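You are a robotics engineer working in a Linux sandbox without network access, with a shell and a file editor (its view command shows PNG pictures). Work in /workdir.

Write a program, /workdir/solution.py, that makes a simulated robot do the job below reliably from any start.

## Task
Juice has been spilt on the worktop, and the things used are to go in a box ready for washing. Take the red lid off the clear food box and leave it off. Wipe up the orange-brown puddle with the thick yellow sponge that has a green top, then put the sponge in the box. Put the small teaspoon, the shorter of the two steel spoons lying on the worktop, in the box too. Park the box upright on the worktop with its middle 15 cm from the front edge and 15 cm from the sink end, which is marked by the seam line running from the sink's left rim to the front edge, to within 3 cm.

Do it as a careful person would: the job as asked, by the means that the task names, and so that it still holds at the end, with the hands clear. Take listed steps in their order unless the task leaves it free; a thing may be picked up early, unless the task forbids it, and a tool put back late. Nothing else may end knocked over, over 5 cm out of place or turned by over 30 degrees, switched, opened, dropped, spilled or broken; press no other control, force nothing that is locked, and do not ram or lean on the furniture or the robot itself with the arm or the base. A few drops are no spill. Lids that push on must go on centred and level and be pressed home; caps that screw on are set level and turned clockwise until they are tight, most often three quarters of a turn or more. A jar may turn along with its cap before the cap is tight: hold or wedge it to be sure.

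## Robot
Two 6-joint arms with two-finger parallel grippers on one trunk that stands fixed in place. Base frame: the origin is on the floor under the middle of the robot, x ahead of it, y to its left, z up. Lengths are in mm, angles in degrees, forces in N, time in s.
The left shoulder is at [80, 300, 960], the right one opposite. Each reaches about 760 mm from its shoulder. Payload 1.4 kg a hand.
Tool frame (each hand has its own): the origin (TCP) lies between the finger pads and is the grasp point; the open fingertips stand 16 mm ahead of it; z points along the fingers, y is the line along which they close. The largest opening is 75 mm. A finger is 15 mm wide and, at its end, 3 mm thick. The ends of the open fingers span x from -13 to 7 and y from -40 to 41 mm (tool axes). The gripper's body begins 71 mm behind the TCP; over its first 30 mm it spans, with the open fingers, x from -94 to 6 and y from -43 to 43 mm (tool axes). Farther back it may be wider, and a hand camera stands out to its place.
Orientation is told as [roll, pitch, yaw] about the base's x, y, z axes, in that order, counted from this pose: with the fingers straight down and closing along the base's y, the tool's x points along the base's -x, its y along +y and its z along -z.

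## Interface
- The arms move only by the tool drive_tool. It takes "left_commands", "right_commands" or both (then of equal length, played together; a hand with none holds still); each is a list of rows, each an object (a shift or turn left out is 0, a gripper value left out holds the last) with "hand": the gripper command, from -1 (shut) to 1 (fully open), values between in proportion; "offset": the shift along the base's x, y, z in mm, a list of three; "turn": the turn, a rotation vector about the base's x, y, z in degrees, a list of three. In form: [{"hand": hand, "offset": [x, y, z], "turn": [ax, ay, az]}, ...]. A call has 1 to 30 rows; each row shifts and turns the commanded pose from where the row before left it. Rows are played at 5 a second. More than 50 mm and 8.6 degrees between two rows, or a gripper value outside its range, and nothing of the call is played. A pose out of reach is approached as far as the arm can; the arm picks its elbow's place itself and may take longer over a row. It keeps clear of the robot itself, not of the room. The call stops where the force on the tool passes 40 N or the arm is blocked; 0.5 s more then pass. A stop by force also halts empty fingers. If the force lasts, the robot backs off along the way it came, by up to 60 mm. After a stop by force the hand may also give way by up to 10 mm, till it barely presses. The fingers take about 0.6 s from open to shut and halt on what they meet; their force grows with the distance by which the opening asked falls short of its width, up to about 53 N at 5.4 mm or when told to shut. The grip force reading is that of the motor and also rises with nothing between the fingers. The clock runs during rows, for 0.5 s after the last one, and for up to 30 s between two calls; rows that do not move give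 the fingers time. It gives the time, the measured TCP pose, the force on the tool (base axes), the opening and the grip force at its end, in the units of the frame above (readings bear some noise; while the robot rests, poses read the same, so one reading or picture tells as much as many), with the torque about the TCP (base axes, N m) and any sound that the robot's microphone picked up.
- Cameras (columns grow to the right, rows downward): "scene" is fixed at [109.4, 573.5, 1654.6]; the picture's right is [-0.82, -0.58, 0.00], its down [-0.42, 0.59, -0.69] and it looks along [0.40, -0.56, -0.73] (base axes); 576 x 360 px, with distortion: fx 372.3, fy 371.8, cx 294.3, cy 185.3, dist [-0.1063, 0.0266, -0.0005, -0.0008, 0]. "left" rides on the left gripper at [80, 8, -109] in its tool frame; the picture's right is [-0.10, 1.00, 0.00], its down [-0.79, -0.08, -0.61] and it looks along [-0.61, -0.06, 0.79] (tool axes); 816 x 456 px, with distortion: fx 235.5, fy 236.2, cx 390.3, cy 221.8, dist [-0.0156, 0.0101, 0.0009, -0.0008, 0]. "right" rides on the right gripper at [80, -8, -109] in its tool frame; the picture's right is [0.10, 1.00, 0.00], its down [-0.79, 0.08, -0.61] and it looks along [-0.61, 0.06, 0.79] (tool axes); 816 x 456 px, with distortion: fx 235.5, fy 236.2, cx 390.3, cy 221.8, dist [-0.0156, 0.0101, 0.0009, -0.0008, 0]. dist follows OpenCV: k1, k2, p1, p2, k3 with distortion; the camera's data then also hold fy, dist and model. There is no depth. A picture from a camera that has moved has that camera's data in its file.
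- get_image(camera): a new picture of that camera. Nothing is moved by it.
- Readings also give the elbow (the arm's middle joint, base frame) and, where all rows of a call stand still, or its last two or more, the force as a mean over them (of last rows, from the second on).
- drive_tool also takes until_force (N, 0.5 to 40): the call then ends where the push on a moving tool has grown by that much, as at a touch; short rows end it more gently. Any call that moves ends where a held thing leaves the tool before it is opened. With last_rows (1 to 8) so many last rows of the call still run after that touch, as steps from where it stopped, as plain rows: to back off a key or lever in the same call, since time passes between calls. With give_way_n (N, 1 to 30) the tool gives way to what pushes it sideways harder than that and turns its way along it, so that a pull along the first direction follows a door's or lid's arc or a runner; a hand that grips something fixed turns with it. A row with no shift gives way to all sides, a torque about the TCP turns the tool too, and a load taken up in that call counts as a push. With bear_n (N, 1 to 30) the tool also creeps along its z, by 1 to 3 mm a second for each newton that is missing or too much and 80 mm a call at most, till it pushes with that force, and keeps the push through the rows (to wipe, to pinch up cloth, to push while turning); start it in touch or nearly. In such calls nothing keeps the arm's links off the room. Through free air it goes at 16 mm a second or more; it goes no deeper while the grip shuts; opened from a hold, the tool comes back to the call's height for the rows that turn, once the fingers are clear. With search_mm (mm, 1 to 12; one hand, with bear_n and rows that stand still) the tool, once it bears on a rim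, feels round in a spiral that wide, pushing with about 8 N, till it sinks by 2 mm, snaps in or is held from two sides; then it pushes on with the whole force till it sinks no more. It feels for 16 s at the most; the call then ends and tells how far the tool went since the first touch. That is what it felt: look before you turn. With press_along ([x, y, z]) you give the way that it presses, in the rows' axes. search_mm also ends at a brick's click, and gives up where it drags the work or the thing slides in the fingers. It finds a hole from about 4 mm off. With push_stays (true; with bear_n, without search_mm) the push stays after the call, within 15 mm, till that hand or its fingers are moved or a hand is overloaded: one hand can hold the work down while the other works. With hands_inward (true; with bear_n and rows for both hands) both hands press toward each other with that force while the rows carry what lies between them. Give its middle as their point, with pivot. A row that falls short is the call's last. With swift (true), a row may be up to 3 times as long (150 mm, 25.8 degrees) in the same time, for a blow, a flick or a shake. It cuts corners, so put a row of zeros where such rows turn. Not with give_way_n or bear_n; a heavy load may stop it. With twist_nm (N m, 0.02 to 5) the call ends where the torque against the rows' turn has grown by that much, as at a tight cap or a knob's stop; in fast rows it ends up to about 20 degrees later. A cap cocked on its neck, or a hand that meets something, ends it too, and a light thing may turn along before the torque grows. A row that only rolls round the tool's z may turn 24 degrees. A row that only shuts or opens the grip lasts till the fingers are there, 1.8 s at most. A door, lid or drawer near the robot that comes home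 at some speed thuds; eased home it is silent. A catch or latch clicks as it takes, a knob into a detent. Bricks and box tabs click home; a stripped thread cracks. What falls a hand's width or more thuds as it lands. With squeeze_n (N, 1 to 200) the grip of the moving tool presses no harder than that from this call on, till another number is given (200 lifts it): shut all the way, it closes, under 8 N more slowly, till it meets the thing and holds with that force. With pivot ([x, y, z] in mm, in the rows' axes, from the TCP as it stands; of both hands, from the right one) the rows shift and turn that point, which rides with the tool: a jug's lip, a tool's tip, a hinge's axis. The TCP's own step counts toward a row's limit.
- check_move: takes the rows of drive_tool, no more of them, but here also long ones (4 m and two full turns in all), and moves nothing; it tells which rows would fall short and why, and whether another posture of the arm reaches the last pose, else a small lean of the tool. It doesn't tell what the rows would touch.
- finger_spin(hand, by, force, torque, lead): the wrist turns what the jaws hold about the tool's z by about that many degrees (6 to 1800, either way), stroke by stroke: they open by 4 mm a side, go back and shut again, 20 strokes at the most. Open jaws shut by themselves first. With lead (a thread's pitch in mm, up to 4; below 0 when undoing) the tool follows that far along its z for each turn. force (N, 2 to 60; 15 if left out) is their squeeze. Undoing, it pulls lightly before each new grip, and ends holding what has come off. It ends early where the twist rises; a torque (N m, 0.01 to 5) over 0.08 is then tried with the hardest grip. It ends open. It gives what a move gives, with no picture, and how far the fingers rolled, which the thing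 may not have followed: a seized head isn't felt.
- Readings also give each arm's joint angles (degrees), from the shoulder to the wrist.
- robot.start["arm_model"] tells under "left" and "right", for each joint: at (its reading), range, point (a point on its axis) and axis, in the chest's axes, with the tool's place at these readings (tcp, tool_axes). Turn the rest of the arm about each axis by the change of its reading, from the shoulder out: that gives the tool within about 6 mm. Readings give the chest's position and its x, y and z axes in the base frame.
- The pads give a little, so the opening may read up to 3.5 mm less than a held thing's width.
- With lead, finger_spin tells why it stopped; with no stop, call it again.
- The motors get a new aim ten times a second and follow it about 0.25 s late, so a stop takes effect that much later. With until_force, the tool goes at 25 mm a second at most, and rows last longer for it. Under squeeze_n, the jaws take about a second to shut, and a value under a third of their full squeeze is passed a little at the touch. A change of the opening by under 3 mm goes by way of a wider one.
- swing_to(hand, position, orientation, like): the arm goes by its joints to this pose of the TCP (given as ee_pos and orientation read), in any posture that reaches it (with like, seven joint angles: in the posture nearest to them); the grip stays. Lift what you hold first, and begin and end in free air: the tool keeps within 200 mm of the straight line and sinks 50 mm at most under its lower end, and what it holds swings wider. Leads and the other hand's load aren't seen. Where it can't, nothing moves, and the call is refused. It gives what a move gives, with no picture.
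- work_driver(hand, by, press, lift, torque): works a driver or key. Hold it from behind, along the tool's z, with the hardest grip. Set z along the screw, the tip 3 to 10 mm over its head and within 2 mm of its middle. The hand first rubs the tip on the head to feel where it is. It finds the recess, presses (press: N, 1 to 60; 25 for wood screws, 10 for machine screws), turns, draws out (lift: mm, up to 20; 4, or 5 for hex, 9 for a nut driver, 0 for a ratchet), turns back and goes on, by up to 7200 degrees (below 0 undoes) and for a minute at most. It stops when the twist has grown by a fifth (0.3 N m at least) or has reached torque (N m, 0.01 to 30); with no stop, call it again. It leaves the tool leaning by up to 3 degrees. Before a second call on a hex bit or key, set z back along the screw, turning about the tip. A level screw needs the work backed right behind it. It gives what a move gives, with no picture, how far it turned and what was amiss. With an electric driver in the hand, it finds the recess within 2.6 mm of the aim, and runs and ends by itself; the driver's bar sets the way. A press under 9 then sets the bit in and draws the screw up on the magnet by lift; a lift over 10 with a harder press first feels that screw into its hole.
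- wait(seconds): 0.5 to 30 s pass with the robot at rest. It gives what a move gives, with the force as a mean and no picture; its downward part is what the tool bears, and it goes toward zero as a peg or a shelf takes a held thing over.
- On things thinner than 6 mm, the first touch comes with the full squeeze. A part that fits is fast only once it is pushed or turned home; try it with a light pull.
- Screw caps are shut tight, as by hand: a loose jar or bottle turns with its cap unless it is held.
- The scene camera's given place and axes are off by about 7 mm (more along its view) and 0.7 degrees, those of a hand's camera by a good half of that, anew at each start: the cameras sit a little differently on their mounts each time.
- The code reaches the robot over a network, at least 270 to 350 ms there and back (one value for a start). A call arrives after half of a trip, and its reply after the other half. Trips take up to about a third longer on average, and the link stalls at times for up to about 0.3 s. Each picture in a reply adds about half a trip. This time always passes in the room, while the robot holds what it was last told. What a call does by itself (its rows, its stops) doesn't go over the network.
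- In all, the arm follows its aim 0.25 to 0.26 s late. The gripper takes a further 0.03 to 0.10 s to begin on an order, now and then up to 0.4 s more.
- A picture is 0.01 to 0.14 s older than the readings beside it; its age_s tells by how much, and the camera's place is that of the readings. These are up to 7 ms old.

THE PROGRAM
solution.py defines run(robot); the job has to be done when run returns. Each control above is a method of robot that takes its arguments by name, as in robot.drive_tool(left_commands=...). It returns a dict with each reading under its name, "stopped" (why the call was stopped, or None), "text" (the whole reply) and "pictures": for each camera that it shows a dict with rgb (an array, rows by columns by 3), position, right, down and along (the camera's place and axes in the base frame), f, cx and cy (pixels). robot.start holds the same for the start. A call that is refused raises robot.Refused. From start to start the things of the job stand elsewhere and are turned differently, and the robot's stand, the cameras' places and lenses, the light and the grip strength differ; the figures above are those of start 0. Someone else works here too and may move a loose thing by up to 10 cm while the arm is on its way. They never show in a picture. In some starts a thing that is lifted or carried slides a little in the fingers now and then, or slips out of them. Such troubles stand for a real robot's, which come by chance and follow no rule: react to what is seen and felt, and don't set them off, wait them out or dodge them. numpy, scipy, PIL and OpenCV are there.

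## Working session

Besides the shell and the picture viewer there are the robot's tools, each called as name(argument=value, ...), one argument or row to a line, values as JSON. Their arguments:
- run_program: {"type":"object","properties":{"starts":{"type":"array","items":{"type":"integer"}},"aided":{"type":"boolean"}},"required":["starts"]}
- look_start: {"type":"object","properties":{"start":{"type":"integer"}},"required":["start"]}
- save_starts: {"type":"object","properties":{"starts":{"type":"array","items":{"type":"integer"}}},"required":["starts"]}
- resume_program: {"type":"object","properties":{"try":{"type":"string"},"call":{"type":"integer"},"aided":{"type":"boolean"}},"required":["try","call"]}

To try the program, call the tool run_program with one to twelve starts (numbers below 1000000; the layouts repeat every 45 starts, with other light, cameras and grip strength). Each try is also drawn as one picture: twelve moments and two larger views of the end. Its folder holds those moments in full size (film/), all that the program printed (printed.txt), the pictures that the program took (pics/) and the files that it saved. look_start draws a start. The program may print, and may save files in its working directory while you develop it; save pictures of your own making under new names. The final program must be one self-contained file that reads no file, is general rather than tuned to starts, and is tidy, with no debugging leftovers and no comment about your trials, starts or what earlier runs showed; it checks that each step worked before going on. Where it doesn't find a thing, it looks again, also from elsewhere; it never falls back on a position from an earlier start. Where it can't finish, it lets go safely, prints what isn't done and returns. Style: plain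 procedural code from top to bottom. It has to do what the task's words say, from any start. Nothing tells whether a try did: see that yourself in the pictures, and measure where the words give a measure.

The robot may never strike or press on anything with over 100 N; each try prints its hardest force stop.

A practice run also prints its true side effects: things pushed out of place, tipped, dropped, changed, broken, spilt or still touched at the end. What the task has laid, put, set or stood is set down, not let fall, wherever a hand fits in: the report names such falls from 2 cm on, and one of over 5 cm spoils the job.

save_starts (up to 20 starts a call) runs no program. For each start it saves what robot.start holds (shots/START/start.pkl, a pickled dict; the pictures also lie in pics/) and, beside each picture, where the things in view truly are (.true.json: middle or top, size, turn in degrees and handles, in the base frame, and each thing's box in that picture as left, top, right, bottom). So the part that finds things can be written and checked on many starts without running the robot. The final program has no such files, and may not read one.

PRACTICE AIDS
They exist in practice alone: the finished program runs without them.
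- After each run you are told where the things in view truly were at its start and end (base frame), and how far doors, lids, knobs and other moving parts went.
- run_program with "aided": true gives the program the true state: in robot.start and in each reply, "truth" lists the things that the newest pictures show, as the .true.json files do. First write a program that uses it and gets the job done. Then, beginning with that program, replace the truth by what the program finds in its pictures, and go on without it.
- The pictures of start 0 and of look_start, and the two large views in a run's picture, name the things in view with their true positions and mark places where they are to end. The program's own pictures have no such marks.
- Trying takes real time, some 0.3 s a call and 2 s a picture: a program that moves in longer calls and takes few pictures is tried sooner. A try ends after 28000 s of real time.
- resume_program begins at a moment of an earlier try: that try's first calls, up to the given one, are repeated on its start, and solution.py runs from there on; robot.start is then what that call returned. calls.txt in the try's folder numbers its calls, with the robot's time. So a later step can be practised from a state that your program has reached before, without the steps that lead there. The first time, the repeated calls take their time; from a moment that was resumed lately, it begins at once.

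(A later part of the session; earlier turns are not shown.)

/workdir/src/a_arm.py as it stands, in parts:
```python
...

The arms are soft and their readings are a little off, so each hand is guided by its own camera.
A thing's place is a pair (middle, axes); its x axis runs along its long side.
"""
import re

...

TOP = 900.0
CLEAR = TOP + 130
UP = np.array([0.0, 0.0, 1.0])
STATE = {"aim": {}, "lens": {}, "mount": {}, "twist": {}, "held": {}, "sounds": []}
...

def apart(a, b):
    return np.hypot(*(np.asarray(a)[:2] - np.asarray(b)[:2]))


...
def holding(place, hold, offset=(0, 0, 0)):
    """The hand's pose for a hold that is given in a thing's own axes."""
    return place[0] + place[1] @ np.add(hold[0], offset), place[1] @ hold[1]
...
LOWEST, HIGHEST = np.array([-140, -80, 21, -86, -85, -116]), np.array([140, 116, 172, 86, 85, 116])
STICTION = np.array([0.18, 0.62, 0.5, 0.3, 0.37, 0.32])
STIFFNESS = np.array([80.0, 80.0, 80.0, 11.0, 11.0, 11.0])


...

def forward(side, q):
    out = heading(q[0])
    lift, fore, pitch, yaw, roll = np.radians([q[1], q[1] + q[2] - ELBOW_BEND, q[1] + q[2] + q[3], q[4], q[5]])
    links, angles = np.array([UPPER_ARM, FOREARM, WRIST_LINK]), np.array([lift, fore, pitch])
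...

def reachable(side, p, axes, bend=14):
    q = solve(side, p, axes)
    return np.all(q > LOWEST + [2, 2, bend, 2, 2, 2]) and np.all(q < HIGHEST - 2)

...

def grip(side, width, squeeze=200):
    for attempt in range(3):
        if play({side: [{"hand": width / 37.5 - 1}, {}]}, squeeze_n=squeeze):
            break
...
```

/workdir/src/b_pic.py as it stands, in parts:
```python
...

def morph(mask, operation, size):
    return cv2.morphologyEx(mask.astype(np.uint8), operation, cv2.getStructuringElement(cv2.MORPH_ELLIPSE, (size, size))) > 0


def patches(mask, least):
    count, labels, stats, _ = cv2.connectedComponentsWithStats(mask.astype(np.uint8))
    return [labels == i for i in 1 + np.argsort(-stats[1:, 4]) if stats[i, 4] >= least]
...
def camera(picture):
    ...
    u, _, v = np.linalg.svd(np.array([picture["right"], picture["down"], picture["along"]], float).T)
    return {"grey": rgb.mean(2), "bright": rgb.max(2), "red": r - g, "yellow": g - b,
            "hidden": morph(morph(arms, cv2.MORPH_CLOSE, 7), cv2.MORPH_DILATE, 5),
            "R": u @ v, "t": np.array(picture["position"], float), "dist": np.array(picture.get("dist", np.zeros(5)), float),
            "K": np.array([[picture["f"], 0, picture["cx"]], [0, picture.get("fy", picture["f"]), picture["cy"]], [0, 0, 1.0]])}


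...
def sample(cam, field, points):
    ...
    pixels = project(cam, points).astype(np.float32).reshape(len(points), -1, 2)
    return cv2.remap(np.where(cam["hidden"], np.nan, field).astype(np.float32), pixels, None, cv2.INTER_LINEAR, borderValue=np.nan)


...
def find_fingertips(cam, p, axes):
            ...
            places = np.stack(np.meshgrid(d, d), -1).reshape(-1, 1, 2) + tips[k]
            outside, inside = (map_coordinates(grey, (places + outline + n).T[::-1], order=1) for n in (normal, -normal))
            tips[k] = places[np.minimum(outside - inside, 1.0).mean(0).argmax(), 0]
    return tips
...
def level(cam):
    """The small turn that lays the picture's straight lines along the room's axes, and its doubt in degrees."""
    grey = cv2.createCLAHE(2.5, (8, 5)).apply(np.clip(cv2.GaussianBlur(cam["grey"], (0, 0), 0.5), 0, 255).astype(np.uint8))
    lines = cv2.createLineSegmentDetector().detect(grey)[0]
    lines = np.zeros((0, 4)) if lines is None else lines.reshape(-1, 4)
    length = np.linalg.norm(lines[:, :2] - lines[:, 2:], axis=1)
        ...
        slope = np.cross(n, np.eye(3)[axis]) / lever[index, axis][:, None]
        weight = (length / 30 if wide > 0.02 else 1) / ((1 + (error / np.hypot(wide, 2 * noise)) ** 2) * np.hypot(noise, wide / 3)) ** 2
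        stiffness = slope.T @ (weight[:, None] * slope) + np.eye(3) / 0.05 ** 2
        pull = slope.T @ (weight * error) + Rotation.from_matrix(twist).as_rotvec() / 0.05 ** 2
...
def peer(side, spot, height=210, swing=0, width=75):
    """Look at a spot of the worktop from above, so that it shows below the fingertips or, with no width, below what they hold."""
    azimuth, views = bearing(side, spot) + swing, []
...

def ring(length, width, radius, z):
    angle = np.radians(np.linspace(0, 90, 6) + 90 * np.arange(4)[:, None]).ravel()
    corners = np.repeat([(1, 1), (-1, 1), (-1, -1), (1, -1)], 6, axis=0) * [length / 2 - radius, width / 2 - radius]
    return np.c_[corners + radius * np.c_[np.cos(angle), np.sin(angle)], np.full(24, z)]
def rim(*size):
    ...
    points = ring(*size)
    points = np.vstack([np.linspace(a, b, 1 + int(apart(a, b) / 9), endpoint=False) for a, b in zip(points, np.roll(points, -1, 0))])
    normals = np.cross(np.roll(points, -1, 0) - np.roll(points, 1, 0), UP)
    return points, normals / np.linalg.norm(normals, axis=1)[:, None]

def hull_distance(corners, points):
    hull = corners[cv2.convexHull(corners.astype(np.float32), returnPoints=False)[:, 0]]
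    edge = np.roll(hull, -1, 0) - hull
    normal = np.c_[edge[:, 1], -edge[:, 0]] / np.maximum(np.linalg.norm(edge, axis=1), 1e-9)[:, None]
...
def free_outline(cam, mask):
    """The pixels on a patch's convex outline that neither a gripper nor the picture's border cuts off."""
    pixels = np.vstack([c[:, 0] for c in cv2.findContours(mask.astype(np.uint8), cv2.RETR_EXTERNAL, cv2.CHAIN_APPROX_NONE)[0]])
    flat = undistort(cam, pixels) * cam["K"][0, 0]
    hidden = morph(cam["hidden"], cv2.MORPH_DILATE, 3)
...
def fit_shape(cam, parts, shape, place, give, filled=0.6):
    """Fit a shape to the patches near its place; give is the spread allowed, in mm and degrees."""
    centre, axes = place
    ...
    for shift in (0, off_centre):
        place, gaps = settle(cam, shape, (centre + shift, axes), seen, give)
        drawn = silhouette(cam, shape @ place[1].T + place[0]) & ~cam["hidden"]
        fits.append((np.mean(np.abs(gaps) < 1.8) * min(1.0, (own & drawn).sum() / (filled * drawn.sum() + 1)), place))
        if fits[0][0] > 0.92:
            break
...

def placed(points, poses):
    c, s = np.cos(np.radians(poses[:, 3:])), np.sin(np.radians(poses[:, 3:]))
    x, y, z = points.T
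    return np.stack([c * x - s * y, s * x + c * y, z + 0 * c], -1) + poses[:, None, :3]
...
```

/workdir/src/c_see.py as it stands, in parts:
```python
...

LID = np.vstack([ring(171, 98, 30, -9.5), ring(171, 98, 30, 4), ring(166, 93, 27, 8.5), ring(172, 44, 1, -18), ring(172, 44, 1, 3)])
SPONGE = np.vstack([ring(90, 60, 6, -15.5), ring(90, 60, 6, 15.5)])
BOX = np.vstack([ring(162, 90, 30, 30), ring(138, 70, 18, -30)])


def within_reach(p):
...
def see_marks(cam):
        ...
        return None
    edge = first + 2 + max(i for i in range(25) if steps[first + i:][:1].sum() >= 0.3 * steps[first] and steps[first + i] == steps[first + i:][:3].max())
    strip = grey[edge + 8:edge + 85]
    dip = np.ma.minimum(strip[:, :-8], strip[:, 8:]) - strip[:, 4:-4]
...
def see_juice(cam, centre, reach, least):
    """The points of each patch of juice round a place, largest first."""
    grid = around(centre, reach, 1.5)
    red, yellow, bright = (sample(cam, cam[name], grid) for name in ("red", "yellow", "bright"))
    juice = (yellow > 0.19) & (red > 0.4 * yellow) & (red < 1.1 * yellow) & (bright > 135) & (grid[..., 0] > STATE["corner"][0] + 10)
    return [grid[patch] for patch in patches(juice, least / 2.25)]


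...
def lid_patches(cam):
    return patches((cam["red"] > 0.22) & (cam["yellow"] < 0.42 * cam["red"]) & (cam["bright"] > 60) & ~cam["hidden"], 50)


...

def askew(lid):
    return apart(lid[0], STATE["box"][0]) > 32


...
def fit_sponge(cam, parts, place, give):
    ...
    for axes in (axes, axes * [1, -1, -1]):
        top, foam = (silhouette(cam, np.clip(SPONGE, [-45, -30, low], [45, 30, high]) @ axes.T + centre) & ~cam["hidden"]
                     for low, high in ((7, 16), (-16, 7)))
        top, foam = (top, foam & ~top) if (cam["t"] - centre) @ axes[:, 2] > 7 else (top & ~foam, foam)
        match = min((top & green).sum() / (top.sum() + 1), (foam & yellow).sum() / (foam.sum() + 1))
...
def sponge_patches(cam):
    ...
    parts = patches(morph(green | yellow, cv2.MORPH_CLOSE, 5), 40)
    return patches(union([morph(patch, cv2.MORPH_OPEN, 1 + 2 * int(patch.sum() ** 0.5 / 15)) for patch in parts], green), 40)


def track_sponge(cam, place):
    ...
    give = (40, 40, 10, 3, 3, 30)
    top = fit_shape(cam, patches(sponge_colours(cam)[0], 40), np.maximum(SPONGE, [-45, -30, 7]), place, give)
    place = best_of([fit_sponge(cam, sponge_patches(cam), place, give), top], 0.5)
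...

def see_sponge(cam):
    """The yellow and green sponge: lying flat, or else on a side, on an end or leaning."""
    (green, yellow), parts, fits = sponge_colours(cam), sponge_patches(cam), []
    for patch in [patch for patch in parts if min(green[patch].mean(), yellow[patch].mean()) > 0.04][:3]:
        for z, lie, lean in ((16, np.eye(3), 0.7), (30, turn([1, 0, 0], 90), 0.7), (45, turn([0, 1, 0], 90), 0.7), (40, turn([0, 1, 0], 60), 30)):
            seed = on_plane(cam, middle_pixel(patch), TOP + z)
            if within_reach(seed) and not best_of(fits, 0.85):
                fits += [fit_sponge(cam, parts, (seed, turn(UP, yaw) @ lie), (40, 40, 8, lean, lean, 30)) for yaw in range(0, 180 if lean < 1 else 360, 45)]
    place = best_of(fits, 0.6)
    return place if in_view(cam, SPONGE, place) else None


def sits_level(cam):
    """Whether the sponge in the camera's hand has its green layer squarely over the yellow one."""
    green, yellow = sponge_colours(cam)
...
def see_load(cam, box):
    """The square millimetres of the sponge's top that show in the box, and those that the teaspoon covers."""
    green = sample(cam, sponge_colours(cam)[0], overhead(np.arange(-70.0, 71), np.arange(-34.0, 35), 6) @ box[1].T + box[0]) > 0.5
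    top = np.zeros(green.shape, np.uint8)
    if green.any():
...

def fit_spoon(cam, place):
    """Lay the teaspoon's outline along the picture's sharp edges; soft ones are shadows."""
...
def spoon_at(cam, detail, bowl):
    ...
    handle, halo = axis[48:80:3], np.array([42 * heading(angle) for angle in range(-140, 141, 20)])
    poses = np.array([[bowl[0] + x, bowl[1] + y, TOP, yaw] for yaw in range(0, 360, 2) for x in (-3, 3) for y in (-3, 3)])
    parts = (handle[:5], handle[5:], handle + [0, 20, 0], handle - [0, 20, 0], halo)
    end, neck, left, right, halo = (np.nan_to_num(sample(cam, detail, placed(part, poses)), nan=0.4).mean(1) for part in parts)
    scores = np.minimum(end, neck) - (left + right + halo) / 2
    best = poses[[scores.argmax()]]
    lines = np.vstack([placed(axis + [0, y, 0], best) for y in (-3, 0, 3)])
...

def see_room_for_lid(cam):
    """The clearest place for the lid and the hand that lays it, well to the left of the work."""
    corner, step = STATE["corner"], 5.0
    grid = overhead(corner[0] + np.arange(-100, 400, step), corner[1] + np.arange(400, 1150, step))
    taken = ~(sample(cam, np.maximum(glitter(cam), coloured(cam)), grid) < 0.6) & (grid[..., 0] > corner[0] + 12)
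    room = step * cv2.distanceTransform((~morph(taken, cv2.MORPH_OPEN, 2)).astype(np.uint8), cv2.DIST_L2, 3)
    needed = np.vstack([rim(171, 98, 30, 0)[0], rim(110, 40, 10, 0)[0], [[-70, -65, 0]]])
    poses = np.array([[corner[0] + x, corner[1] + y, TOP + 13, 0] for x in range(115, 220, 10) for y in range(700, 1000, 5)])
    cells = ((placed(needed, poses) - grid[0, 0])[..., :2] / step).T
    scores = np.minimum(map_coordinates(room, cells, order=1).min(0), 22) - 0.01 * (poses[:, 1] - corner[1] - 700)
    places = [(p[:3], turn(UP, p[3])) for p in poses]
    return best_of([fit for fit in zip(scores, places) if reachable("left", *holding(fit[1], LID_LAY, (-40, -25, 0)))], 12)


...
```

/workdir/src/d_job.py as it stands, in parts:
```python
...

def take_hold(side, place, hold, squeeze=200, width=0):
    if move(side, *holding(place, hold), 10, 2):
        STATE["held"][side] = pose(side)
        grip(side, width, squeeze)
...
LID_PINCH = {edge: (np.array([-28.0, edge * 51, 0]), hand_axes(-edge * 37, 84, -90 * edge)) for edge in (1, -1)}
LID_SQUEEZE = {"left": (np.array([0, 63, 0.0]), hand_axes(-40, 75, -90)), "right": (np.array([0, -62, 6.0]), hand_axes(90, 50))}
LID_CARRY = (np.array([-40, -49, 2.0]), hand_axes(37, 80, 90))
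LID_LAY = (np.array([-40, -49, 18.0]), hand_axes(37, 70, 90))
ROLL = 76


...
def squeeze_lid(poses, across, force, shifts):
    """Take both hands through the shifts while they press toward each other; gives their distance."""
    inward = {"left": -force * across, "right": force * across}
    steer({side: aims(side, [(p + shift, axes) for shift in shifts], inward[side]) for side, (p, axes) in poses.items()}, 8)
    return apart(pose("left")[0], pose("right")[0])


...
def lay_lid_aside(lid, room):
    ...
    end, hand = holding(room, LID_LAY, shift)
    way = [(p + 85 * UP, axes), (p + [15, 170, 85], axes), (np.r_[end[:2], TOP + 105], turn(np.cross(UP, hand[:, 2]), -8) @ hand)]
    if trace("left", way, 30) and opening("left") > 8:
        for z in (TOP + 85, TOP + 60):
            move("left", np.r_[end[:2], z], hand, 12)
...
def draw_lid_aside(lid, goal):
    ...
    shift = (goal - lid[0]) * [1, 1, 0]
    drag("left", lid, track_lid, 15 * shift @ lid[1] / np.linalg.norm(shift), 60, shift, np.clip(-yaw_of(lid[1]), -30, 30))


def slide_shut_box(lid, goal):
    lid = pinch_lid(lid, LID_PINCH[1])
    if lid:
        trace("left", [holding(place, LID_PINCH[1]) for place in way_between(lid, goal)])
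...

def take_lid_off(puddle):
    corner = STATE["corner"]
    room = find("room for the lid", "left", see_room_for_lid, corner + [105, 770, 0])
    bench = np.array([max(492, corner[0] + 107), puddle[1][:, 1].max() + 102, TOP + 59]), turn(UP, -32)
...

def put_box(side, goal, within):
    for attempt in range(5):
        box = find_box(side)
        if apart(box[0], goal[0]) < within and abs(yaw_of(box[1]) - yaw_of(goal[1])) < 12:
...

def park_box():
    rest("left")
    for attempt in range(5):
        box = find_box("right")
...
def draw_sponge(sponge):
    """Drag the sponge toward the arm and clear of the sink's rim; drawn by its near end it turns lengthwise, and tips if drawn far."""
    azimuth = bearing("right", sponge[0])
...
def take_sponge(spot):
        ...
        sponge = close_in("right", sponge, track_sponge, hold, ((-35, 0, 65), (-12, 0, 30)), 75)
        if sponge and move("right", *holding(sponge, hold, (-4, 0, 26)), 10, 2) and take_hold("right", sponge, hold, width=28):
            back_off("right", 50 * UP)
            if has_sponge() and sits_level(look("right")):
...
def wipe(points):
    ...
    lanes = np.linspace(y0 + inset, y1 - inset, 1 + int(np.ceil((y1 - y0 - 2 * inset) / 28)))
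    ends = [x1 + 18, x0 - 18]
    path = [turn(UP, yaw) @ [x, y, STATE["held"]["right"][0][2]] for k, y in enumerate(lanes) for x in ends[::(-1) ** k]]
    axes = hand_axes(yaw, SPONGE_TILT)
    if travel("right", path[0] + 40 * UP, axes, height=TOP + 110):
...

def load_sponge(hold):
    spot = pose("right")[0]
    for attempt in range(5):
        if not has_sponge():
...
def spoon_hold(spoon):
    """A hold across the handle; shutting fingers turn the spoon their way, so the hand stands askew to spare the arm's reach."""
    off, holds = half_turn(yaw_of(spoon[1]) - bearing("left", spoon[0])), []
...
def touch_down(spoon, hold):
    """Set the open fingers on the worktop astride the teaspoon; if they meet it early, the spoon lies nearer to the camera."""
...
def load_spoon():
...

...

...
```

```bash
cd /workdir/src; cp -r /workdir/src /tmp/src_bak_079; cat > /tmp/e2.py <<'E'
import sys; sys.path.insert(0,'/workdir/src')
from ed import *
A,B,C,D='a_arm.py','b_pic.py','c_see.py','d_job.py'
# ---- arm
sub(A,'''The arms are soft and their readings are a little off, so each hand is guided by its own camera.
A thing's place is a pair (middle, axes); its x axis runs along its long side.
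''','''The arms are soft and their readings are a little off, so each hand is guided by its own camera.
A thing's place is a pair (middle, axes); its x axis runs along its long side. A hold is a hand's
pose in a thing's own axes. Lengths are in mm, angles in degrees and forces in N.
''')
sub(A,'''TOP = 900.0
CLEAR = TOP + 130
''','''TOP = 900.0         # height of the worktop
CLEAR = TOP + 130   # height at which a hand passes over what stands on it
''')
sub(A,'''def apart(a, b):
''','''def apart(a, b):
    """The distance between two points as seen from above."""
''')
sub(A,'''    """The hand's pose for a hold that is given in a thing's own axes."""''','''    """The hand's pose for a hold on a thing at this place."""''')
sub(A,'''STICTION = np.array([0.18, 0.62, 0.5, 0.3, 0.37, 0.32])
STIFFNESS = np.array([80.0, 80.0, 80.0, 11.0, 11.0, 11.0])
''','''STICTION = np.array([0.18, 0.62, 0.5, 0.3, 0.37, 0.32])     # degrees by which each joint trails its aim
STIFFNESS = np.array([80.0, 80.0, 80.0, 11.0, 11.0, 11.0])  # N m per radian
''')
sub(A,'''def forward(side, q):
''','''def forward(side, q):
    """The pose for these joint angles."""
''')
sub(A,'''def reachable(side, p, axes, bend=14):
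''','''def reachable(side, p, axes, bend=14):
    """Whether the joints allow the pose with this much of the elbow's bend to spare."""
''')
sub(A,'''def grip(side, width, squeeze=200):
''','''def grip(side, width, squeeze=200):
    """Open or shut the fingers to a width; gives the opening that they reach."""
''')
# ---- pictures
fn(B,'morph','''def morph(mask, operation, size):
    disc = cv2.getStructuringElement(cv2.MORPH_ELLIPSE, (size, size))
    return cv2.morphologyEx(mask.astype(np.uint8), operation, disc) > 0
''')
sub(B,'''    count, labels, stats, _ = cv2.connectedComponentsWithStats''','''    """The connected parts of a mask that have at least so many pixels, largest first."""
    _, labels, stats, _ = cv2.connectedComponentsWithStats''')
sub(B,'''    return {"grey": rgb.mean(2), "bright": rgb.max(2), "red": r - g, "yellow": g - b,
            "hidden": morph(morph(arms, cv2.MORPH_CLOSE, 7), cv2.MORPH_DILATE, 5),
            "R": u @ v, "t": np.array(picture["position"], float), "dist": np.array(picture.get("dist", np.zeros(5)), float),
            "K": np.array([[picture["f"], 0, picture["cx"]], [0, picture.get("fy", picture["f"]), picture["cy"]], [0, 0, 1.0]])}
''','''    fx, fy = picture["f"], picture.get("fy", picture["f"])
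    return {"grey": rgb.mean(2), "bright": rgb.max(2), "red": r - g, "yellow": g - b,
            "hidden": morph(morph(arms, cv2.MORPH_CLOSE, 7), cv2.MORPH_DILATE, 5),
            "R": u @ v, "t": np.array(picture["position"], float),
            "K": np.array([[fx, 0, picture["cx"]], [0, fy, picture["cy"]], [0, 0, 1.0]]),
            "dist": np.array(picture.get("dist", np.zeros(5)), float)}
''')
sub(B,'''    return cv2.remap(np.where(cam["hidden"], np.nan, field).astype(np.float32), pixels, None, cv2.INTER_LINEAR, borderValue=np.nan)
''','''    field = np.where(cam["hidden"], np.nan, field).astype(np.float32)
    return cv2.remap(field, pixels, None, cv2.INTER_LINEAR, borderValue=np.nan)
''')
sub(B,'''            outside, inside = (map_coordinates(grey, (places + outline + n).T[::-1], order=1) for n in (normal, -normal))
''','''            outside = map_coordinates(grey, (places + outline + normal).T[::-1], order=1)
            inside = map_coordinates(grey, (places + outline - normal).T[::-1], order=1)
''')
sub(B,'''    grey = cv2.createCLAHE(2.5, (8, 5)).apply(np.clip(cv2.GaussianBlur(cam["grey"], (0, 0), 0.5), 0, 255).astype(np.uint8))
    lines = cv2.createLineSegmentDetector().detect(grey)[0]
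''','''    grey = np.clip(cv2.GaussianBlur(cam["grey"], (0, 0), 0.5), 0, 255).astype(np.uint8)
    lines = cv2.createLineSegmentDetector().detect(cv2.createCLAHE(2.5, (8, 5)).apply(grey))[0]
''')
sub(B,'''        weight = (length / 30 if wide > 0.02 else 1) / ((1 + (error / np.hypot(wide, 2 * noise)) ** 2) * np.hypot(noise, wide / 3)) ** 2
''','''        spread = (1 + (error / np.hypot(wide, 2 * noise)) ** 2) * np.hypot(noise, wide / 3)
        weight = (length / 30 if wide > 0.02 else 1) / spread ** 2
''')
sub(B,'''def look(name):
''','''def look(name):
    """A new picture with its camera's place, set right by the room's straight lines."""
''')
sub(B,'''    """Look at a spot of the worktop from above, so that it shows below the fingertips or, with no width, below what they hold."""''',
'''    """Look down at a spot so that it shows below the fingertips or, with no width, below what they hold."""''')
sub(B,'''def ring(length, width, radius, z):
''','''def ring(length, width, radius, z):
    """Points round a level rectangle with rounded corners."""
''')
sub(B,'''    points = np.vstack([np.linspace(a, b, 1 + int(apart(a, b) / 9), endpoint=False) for a, b in zip(points, np.roll(points, -1, 0))])
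''','''    sides = zip(points, np.roll(points, -1, 0))
    points = np.vstack([np.linspace(a, b, 1 + int(apart(a, b) / 9), endpoint=False) for a, b in sides])
''')
sub(B,'''def hull_distance(corners, points):
''','''def hull_distance(corners, points):
    """How far each point lies outside the corners' convex hull."""
''')
sub(B,'''    pixels = np.vstack([c[:, 0] for c in cv2.findContours(mask.astype(np.uint8), cv2.RETR_EXTERNAL, cv2.CHAIN_APPROX_NONE)[0]])
''','''    pixels = np.vstack(cv2.findContours(mask.astype(np.uint8), cv2.RETR_EXTERNAL, cv2.CHAIN_APPROX_NONE)[0])[:, 0]
''')
fn(B,'settle','''def changed(place, change):
    """A place after a shift and a turn, given as six numbers."""
    return place[0] + change[:3], turn(change[3:], 1) @ place[1]


def outline_gaps(cam, shape, place, seen):
    """The pixels between the seen points and the outline of a convex shape at this place."""
    corners = (shape @ place[1].T + place[0] - cam["t"]) @ cam["R"]
    return hull_distance(corners[:, :2] / np.maximum(corners[:, 2:], 5), seen) * cam["K"][0, 0] + 0.7


def misfit(change, cam, shape, place, seen, give, slack):
    gaps = outline_gaps(cam, shape, changed(place, change), seen)
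    return np.r_[gaps / np.hypot(1, gaps / slack) ** 0.7, 4.5 * change / give]


def settle(cam, shape, place, seen, give):
    """Shift and turn a convex shape till its outline runs through the seen points."""
    change = np.zeros(6)
    for slack in (6, 1):
        change = least_squares(misfit, change, x_scale=[1, 1, 1, 0.5, 0.5, 0.5], max_nfev=25,
                               args=(cam, shape, place, seen, give, slack)).x
    return changed(place, change)
''')
sub(B,'''    """Fit a shape to the patches near its place; give is the spread allowed, in mm and degrees."""''',
'''    """The score and place of a shape fitted to the patches near it; give is the spread allowed, in mm and degrees."""''')
sub(B,'''        place, gaps = settle(cam, shape, (centre + shift, axes), seen, give)
        drawn = silhouette(cam, shape @ place[1].T + place[0]) & ~cam["hidden"]
        fits.append((np.mean(np.abs(gaps) < 1.8) * min(1.0, (own & drawn).sum() / (filled * drawn.sum() + 1)), place))
''','''        place = settle(cam, shape, (centre + shift, axes), seen, give)
        drawn = silhouette(cam, shape @ place[1].T + place[0]) & ~cam["hidden"]
        on_outline = np.mean(np.abs(outline_gaps(cam, shape, place, seen)) < 1.8)
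        fits.append((on_outline * min(1.0, (own & drawn).sum() / (filled * drawn.sum() + 1)), place))
''')
sub(B,'''def placed(points, poses):
''','''def placed(points, poses):
    """A thing's points for each row of x, y, z and yaw."""
''')
fn(B,'sweep','''def sweep(cam, score, field, place, spans, steps):
    """The best-scoring upright place on ever finer grids of x, y, z (along the line of sight) and yaw."""
    poses, steps, ways = np.array([[*place[0], yaw_of(place[1])]]), np.array(steps, float), np.eye(4)
    ways[2, :3] = (cam["t"] - place[0]) / max(cam["t"][2] - place[0][2], 50)
    for slack in (3.0, 2.0, 1.3, 1.0, 1.0):
        grid = np.meshgrid(*[np.arange(-(span // step), span // step + 1) * step for span, step in zip(spans, steps)])
        poses = (poses[:, None] + np.stack(grid, -1).reshape(-1, 4) @ ways).reshape(-1, 4)
        batches = np.array_split(poses, 1 + len(poses) // 5000)
        scores = np.concatenate([score(cam, field, place, batch, slack) for batch in batches])
        poses = poses[np.argsort(-scores)[:12]]
        spans = steps = steps / 1.8
    return scores.max(), (poses[0, :3], turn(UP, poses[0, 3]))
''')
sub(B,'''def best_of(fits, least):
''','''def best_of(fits, least):
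    """Of pairs of a score and a place, the best place, or None if none scores enough."""
''')
# ---- seeing
sub(C,'''LID = np.vstack([ring(171, 98, 30, -9.5), ring(171, 98, 30, 4), ring(166, 93, 27, 8.5), ring(172, 44, 1, -18), ring(172, 44, 1, 3)])
''','''LID = np.vstack([ring(171, 98, 30, -9.5), ring(171, 98, 30, 4), ring(166, 93, 27, 8.5),
                 ring(172, 44, 1, -18), ring(172, 44, 1, 3)])
''')
sub(C,'''    edge = first + 2 + max(i for i in range(25) if steps[first + i:][:1].sum() >= 0.3 * steps[first] and steps[first + i] == steps[first + i:][:3].max())
''','''    near = range(first, min(first + 25, len(steps)))
    edge = 2 + max(i for i in near if steps[i] >= 0.3 * steps[first] and steps[i] == steps[i:i + 3].max())
    if edge + 8 >= len(xs):
        return None
''')
sub(C,'''    juice = (yellow > 0.19) & (red > 0.4 * yellow) & (red < 1.1 * yellow) & (bright > 135) & (grid[..., 0] > STATE["corner"][0] + 10)
    return [grid[patch] for patch in patches(juice, least / 2.25)]
''','''    juice = (yellow > 0.19) & (red > 0.4 * yellow) & (red < 1.1 * yellow) & (bright > 135)
    return [grid[patch] for patch in patches(juice & (grid[..., 0] > STATE["corner"][0] + 10), least / 2.25)]
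''')
sub(C,'''    """The points of each patch of juice round a place, largest first."""''','''    """The points of each patch of juice of at least so many square mm round a place, largest first."""''')
sub(C,'''    return patches((cam["red"] > 0.22) & (cam["yellow"] < 0.42 * cam["red"]) & (cam["bright"] > 60) & ~cam["hidden"], 50)
''','''    red = (cam["red"] > 0.22) & (cam["yellow"] < 0.42 * cam["red"]) & (cam["bright"] > 60)
    return patches(red & ~cam["hidden"], 50)
''')
sub(C,'''def askew(lid):
''','''def askew(lid):
    """Whether the lid lies well off the box's middle."""
''')
sub(C,'''        top, foam = (silhouette(cam, np.clip(SPONGE, [-45, -30, low], [45, 30, high]) @ axes.T + centre) & ~cam["hidden"]
                     for low, high in ((7, 16), (-16, 7)))
''','''        top, foam = (silhouette(cam, layer @ axes.T + centre) & ~cam["hidden"] for layer in (SPONGE_TOP, SPONGE_FOAM))
''')
sub(C,'''SPONGE = np.vstack([ring(90, 60, 6, -15.5), ring(90, 60, 6, 15.5)])
''','''SPONGE = np.vstack([ring(90, 60, 6, -15.5), ring(90, 60, 6, 15.5)])
SPONGE_TOP = np.vstack([ring(90, 60, 6, 7), ring(90, 60, 6, 15.5)])
SPONGE_FOAM = np.vstack([ring(90, 60, 6, -15.5), ring(90, 60, 6, 7)])
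''')
sub(C,'''np.maximum(SPONGE, [-45, -30, 7]), place, give)''','''SPONGE_TOP, place, give)''')
sub(C,'''    return patches(union([morph(patch, cv2.MORPH_OPEN, 1 + 2 * int(patch.sum() ** 0.5 / 15)) for patch in parts], green), 40)
''','''    cores = [morph(patch, cv2.MORPH_OPEN, 1 + 2 * int(patch.sum() ** 0.5 / 15)) for patch in parts]
    return patches(union(cores, green), 40)
''')
fn(C,'see_sponge','''def see_sponge(cam):
    """The yellow and green sponge: lying flat, or else on a side, on an end or leaning."""
    (green, yellow), parts, fits = sponge_colours(cam), sponge_patches(cam), []
    postures = ((16, np.eye(3), 0.7, 180), (30, turn([1, 0, 0], 90), 0.7, 180),
                (45, turn([0, 1, 0], 90), 0.7, 180), (40, turn([0, 1, 0], 60), 30, 360))
    for patch in [patch for patch in parts if min(green[patch].mean(), yellow[patch].mean()) > 0.04][:3]:
        for z, posture, sway, sector in postures:
            seed = on_plane(cam, middle_pixel(patch), TOP + z)
            if within_reach(seed) and not best_of(fits, 0.85):
                places = [(seed, turn(UP, yaw) @ posture) for yaw in range(0, sector, 45)]
                fits += [fit_sponge(cam, parts, place, (40, 40, 8, sway, sway, 30)) for place in places]
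    place = best_of(fits, 0.6)
    return place if in_view(cam, SPONGE, place) else None
''')
fn(C,'fit_box','''def box_score(cam, yellow, place, poses, slack):
    """The clear box shows as an outline inside which the worktop looks less yellow."""
    points, normals = (np.vstack(parts) for parts in zip(rim(162, 90, 30, 27), rim(138, 70, 18, -28)))
    outside, inside = (sample(cam, yellow, placed(points + way * slack * normals, poses)) for way in (2.2, -2.2))
    return np.nan_to_num(np.tanh((outside - inside) / 0.04)).mean(1) - ((poses[:, 2] - place[0][2]) / 70) ** 2


def fit_box(cam, place, reach, swing):
    yellow = np.where(coloured(cam), np.nan, cam["yellow"])
    return sweep(cam, box_score, yellow, place, (reach, reach, 16, swing), (8, 8, 8, 6))
''')
sub(C,'''    green = sample(cam, sponge_colours(cam)[0], overhead(np.arange(-70.0, 71), np.arange(-34.0, 35), 6) @ box[1].T + box[0]) > 0.5
''','''    inside = overhead(np.arange(-70.0, 71), np.arange(-34.0, 35), 6) @ box[1].T + box[0]
    green = sample(cam, sponge_colours(cam)[0], inside) > 0.5
''')
fn(C,'fit_spoon','''def spoon_score(cam, grain, place, poses, slack):
    """How well the teaspoon's outline runs along the picture's sharp edges."""
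    points, blur = placed(spoon_outline(), poses), 0.5 * slack * cam["K"][0, 0] / np.linalg.norm(cam["t"] - place[0])
    way = np.gradient((project(cam, points) @ [1, 1j]).reshape(len(poses), -1), axis=1) ** 2
    real, imag = (sample(cam, cv2.GaussianBlur(part, (0, 0), blur), points) for part in (grain.real, grain.imag))
    edges = np.nan_to_num(-(real * way.real + imag * way.imag) / (np.abs(way) + 1e-9), nan=0.15)
    return edges.mean(1) - ((poses[:, 2] - TOP - 4) / 80) ** 2


def fit_spoon(cam, place):
    slope = slopes(cam)
    grain = slope ** 2 / (np.abs(slope) ** 2 + 10) * ~morph(cam["hidden"], cv2.MORPH_DILATE, 5)
    return sweep(cam, spoon_score, grain, place, (27, 27, 24, 12), (3, 3, 6, 3))
''')
sub(C,'''    poses = np.array([[bowl[0] + x, bowl[1] + y, TOP, yaw] for yaw in range(0, 360, 2) for x in (-3, 3) for y in (-3, 3)])
    parts = (handle[:5], handle[5:], handle + [0, 20, 0], handle - [0, 20, 0], halo)
    end, neck, left, right, halo = (np.nan_to_num(sample(cam, detail, placed(part, poses)), nan=0.4).mean(1) for part in parts)
''','''    poses = np.array([[bowl[0] + x, bowl[1] + y, TOP, yaw]
                      for yaw in range(0, 360, 2) for x in (-3, 3) for y in (-3, 3)])
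    end, neck, left, right, halo = (np.nan_to_num(sample(cam, detail, placed(part, poses)), nan=0.4).mean(1)
                                    for part in (handle[:5], handle[5:], handle + [0, 20, 0], handle - [0, 20, 0], halo))
'''.replace('''    end, neck, left, right, halo = (np.nan_to_num(sample(cam, detail, placed(part, poses)), nan=0.4).mean(1)
                                    for part in (handle[:5], handle[5:], handle + [0, 20, 0], handle - [0, 20, 0], halo))
''','''    parts = (handle[:5], handle[5:], handle + [0, 20, 0], handle - [0, 20, 0], halo)
    end, neck, left, right, halo = (np.nan_to_num(sample(cam, detail, placed(part, poses)), nan=0.4).mean(1)
                                    for part in parts)
'''))
fn(C,'see_room_for_lid','''def see_room_for_lid(cam):
    """The clearest place for the lid and the hand that lays it, well to the left of the work."""
    (x0, y0, _), step = STATE["corner"], 5.0
    grid = overhead(x0 + np.arange(-100, 400, step), y0 + np.arange(400, 1150, step))
    taken = ~(sample(cam, np.maximum(glitter(cam), coloured(cam)), grid) < 0.6) & (grid[..., 0] > x0 + 12)
    room = step * cv2.distanceTransform((~morph(taken, cv2.MORPH_OPEN, 2)).astype(np.uint8), cv2.DIST_L2, 3)
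    needed = np.vstack([rim(171, 98, 30, 0)[0], rim(110, 40, 10, 0)[0], [[-70, -65, 0]]])
    poses = np.array([[x0 + x, y0 + y, TOP + 13, 0] for x in range(115, 220, 10) for y in range(700, 1000, 5)])
    cells = ((placed(needed, poses) - grid[0, 0])[..., :2] / step).T
    scores = np.minimum(map_coordinates(room, cells, order=1).min(0), 22) - 0.01 * (poses[:, 1] - y0 - 700)
    fits = [(score, (p[:3], np.eye(3))) for score, p in zip(scores, poses)]
    return best_of([fit for fit in fits if reachable("left", *holding(fit[1], LID_LAY, (-40, -25, 0)))], 12)
''')
# ---- job
sub(D,'''LID_SQUEEZE = {"left": (np.array([0, 63, 0.0]), hand_axes(-40, 75, -90)), "right": (np.array([0, -62, 6.0]), hand_axes(90, 50))}
''','''LID_SQUEEZE = {"left": (np.array([0, 63, 0.0]), hand_axes(-40, 75, -90)),
               "right": (np.array([0, -62, 6.0]), hand_axes(90, 50))}
''')
sub(D,'''ROLL = 76
''','''ROLL = 76   # how far the box is tipped while its lid is pulled loose
''')
sub(D,'''    inward = {"left": -force * across, "right": force * across}
    steer({side: aims(side, [(p + shift, axes) for shift in shifts], inward[side]) for side, (p, axes) in poses.items()}, 8)
''','''    inward = {"left": -force * across, "right": force * across}
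    ways = {side: [(p + shift, axes) for shift in shifts] for side, (p, axes) in poses.items()}
    steer({side: aims(side, ways[side], inward[side]) for side in BASE}, 8)
''')
sub(D,'''    way = [(p + 85 * UP, axes), (p + [15, 170, 85], axes), (np.r_[end[:2], TOP + 105], turn(np.cross(UP, hand[:, 2]), -8) @ hand)]
    if trace("left", way, 30) and opening("left") > 8:
''','''    above = np.r_[end[:2], TOP + 105], turn(np.cross(UP, hand[:, 2]), -8) @ hand
    if trace("left", [(p + 85 * UP, axes), (p + [15, 170, 85], axes), above], 30) and opening("left") > 8:
''')
sub(D,'''    drag("left", lid, track_lid, 15 * shift @ lid[1] / np.linalg.norm(shift), 60, shift, np.clip(-yaw_of(lid[1]), -30, 30))
''','''    touch = 15 * shift @ lid[1] / np.linalg.norm(shift)
    drag("left", lid, track_lid, touch, 60, shift, np.clip(-yaw_of(lid[1]), -30, 30))
''')
sub(D,'''    """Drag the sponge toward the arm and clear of the sink's rim; drawn by its near end it turns lengthwise, and tips if drawn far."""''',
'''    """Drag the sponge by its near end toward the arm and off the sink's rim; the more crosswise, the less far."""''')
sub(D,'''        if sponge and move("right", *holding(sponge, hold, (-4, 0, 26)), 10, 2) and take_hold("right", sponge, hold, width=28):
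            back_off''','''        if sponge is None or not move("right", *holding(sponge, hold, (-4, 0, 26)), 10, 2):
            continue
        if take_hold("right", sponge, hold, width=28):
            back_off''')
sub(D,'''    path = [turn(UP, yaw) @ [x, y, STATE["held"]["right"][0][2]] for k, y in enumerate(lanes) for x in ends[::(-1) ** k]]
''','''    path = [turn(UP, yaw) @ [x, y, z] for k, y in enumerate(lanes) for x in ends[::(-1) ** k]]
''')
sub(D,'''    ends = [x1 + 18, x0 - 18]
''','''    ends, z = [x1 + 18, x0 - 18], STATE["held"]["right"][0][2]
''')
sub(D,'''    """A hold across the handle; shutting fingers turn the spoon their way, so the hand stands askew to spare the arm's reach."""''',
'''    """A hold across the handle; shutting fingers turn the spoon their way, so the hand may stand askew for reach."""''')
sub(D,'''    """Set the open fingers on the worktop astride the teaspoon; if they meet it early, the spoon lies nearer to the camera."""''',
'''    """Set the open fingers down astride the teaspoon; if they land early, it lies nearer to the camera than seen."""''')
sub(D,'''        box = close_in("left", find_box("left", None), track_box, dipped(grasp, 18, -48, 17), ((-75, 0, 60), (-60, 0, 35)), None)
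''','''        inside = dipped(grasp, 18, -48, 17)
        box = close_in("left", find_box("left", None), track_box, inside, ((-75, 0, 60), (-60, 0, 35)), None)
''')
sub(D,'''    to_do = ["take the lid off", "wipe up the puddle", "put the sponge in the box", "put the teaspoon in the box", "park the box"]
''','''    to_do = ["take the lid off", "wipe up the puddle", "put the sponge in the box", "put the teaspoon in the box",
             "park the box"]
''')
sub(D,'''def take_hold(side, place, hold, squeeze=200, width=0):
''','''def take_hold(side, place, hold, squeeze=200, width=0):
    """Go the last way to a hold and shut the fingers; the pose is kept for putting the thing back."""
''')
sub(D,'''def slide_shut_box(lid, goal):
''','''def slide_shut_box(lid, goal):
    """Slide the shut box by its lid's left edge; gives the lid's new place if that worked."""
''')
sub(D,'''def take_lid_off(puddle):
''','''def take_lid_off(puddle):
    """Look at the lid and do the next thing that it needs, until it lies aside on the worktop."""
''')
sub(D,'''def put_box(side, goal, within):
''','''def put_box(side, goal, within):
    """Slide the open box until it is seen at the goal."""
''')
sub(D,'''def park_box():
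''','''def park_box():
    """Slide the box to its place, and measure it against the seam and the front edge in one picture."""
''')
sub(D,'''def load_sponge(hold):
''','''def load_sponge(hold):
    """Set the sponge down in the box, and look whether it lies there."""
''')
sub(D,'''def wake_up(robot):
''','''def wake_up(robot):
    """Learn how the hands' cameras sit, and lift the hands above the worktop."""
''')
sub(D,'''def let_go():
''','''def let_go():
    """Set down whatever is still held, and take the hands clear."""
''')
E
python3 /tmp/e2.py; awk 'length>120 {print FILENAME":"FNR": "length}' a_arm.py b_pic.py c_see.py d_job.py; python3 - <<'E'
s=open('/workdir/src/z_dbg.py').read()
s=s[:s.index('_steer = steer')].rstrip()+'\n'
open('/workdir/src/z_dbg.py','w').write(s)
E
sh mk.sh z_dbg.py
```

```text
built
```

```bash
cd /workdir/src; python3 - <<'E'
from ed import *
sub('d_job.py','except (RuntimeError, robot.Refused) as trouble:','except Exception as trouble:')
E
cat > t45.py <<'E'
exec(open('sp.py').read())
old={}
for _f in 'a_arm b_pic c_see d_job'.split(): exec(open(f'/tmp/src_bak_079/{_f}.py').read(), old)
old['STATE']=STATE
def flat(v):
    if v is None: return np.zeros(0)
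    if isinstance(v,(tuple,list)): return np.concatenate([flat(x) for x in v]+[np.zeros(0)])
    return np.asarray(v,float).ravel()
for s in (135,147):
    d=rundir(78,s); seen=set()
    for l in open(d+'/log.txt'):
        m=re.match(r'\s*(\d+)\s+\d+\s+(see_(marks|puddle|lid|sponge|box|spoon|room_for_lid)) ->',l)
        if m and m[2] not in seen:
            seen.add(m[2]); cam=getcam(78,s,int(m[1])); t=time.time()
            a=globals()[m[2]](cam); t=time.time()-t; b=old[m[2]](cam)
            extra=''
            if m[2] in('see_sponge','see_lid') and a:
                n=m[2].replace('see','track'); extra=np.abs(flat(globals()[n](cam,a))-flat(old[n](cam,a))).max()
            print(s,m[2],a is not None,np.abs(flat(a)-flat(b)).max() if a is not None else b,extra,'%.1fs'%t, np.abs(level(cam)[0]-old['level'](cam)[0]).max())
E
python3 t45.py; sh mk.sh z_dbg.py
```

```text
135 see_marks True 0.0  0.0s 0.0
135 see_puddle True 0.0  0.0s 0.0
135 see_room_for_lid True 0.0  0.1s 0.0
135 see_lid False None  0.1s 0.0
135 see_box True 0.0  1.7s 0.0
135 see_sponge True 6.053481229173485e-06 1.5619664168298186e-05 0.1s 0.0
135 see_spoon True 0.0  0.4s 0.0
147 see_marks False None  0.0s 0.0
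147 see_puddle True 0.0  0.0s 0.0
147 see_room_for_lid True 0.0  0.1s 0.0
147 see_lid True 9.340049018646823e-07 6.442358373437429e-07 0.1s 0.0
147 see_box True 0.0  1.6s 0.0
147 see_sponge True 3.774832634917402e-06 5.8912041822623e-06 0.1s 0.0
147 see_spoon True 0.0  0.5s 0.0
built
```

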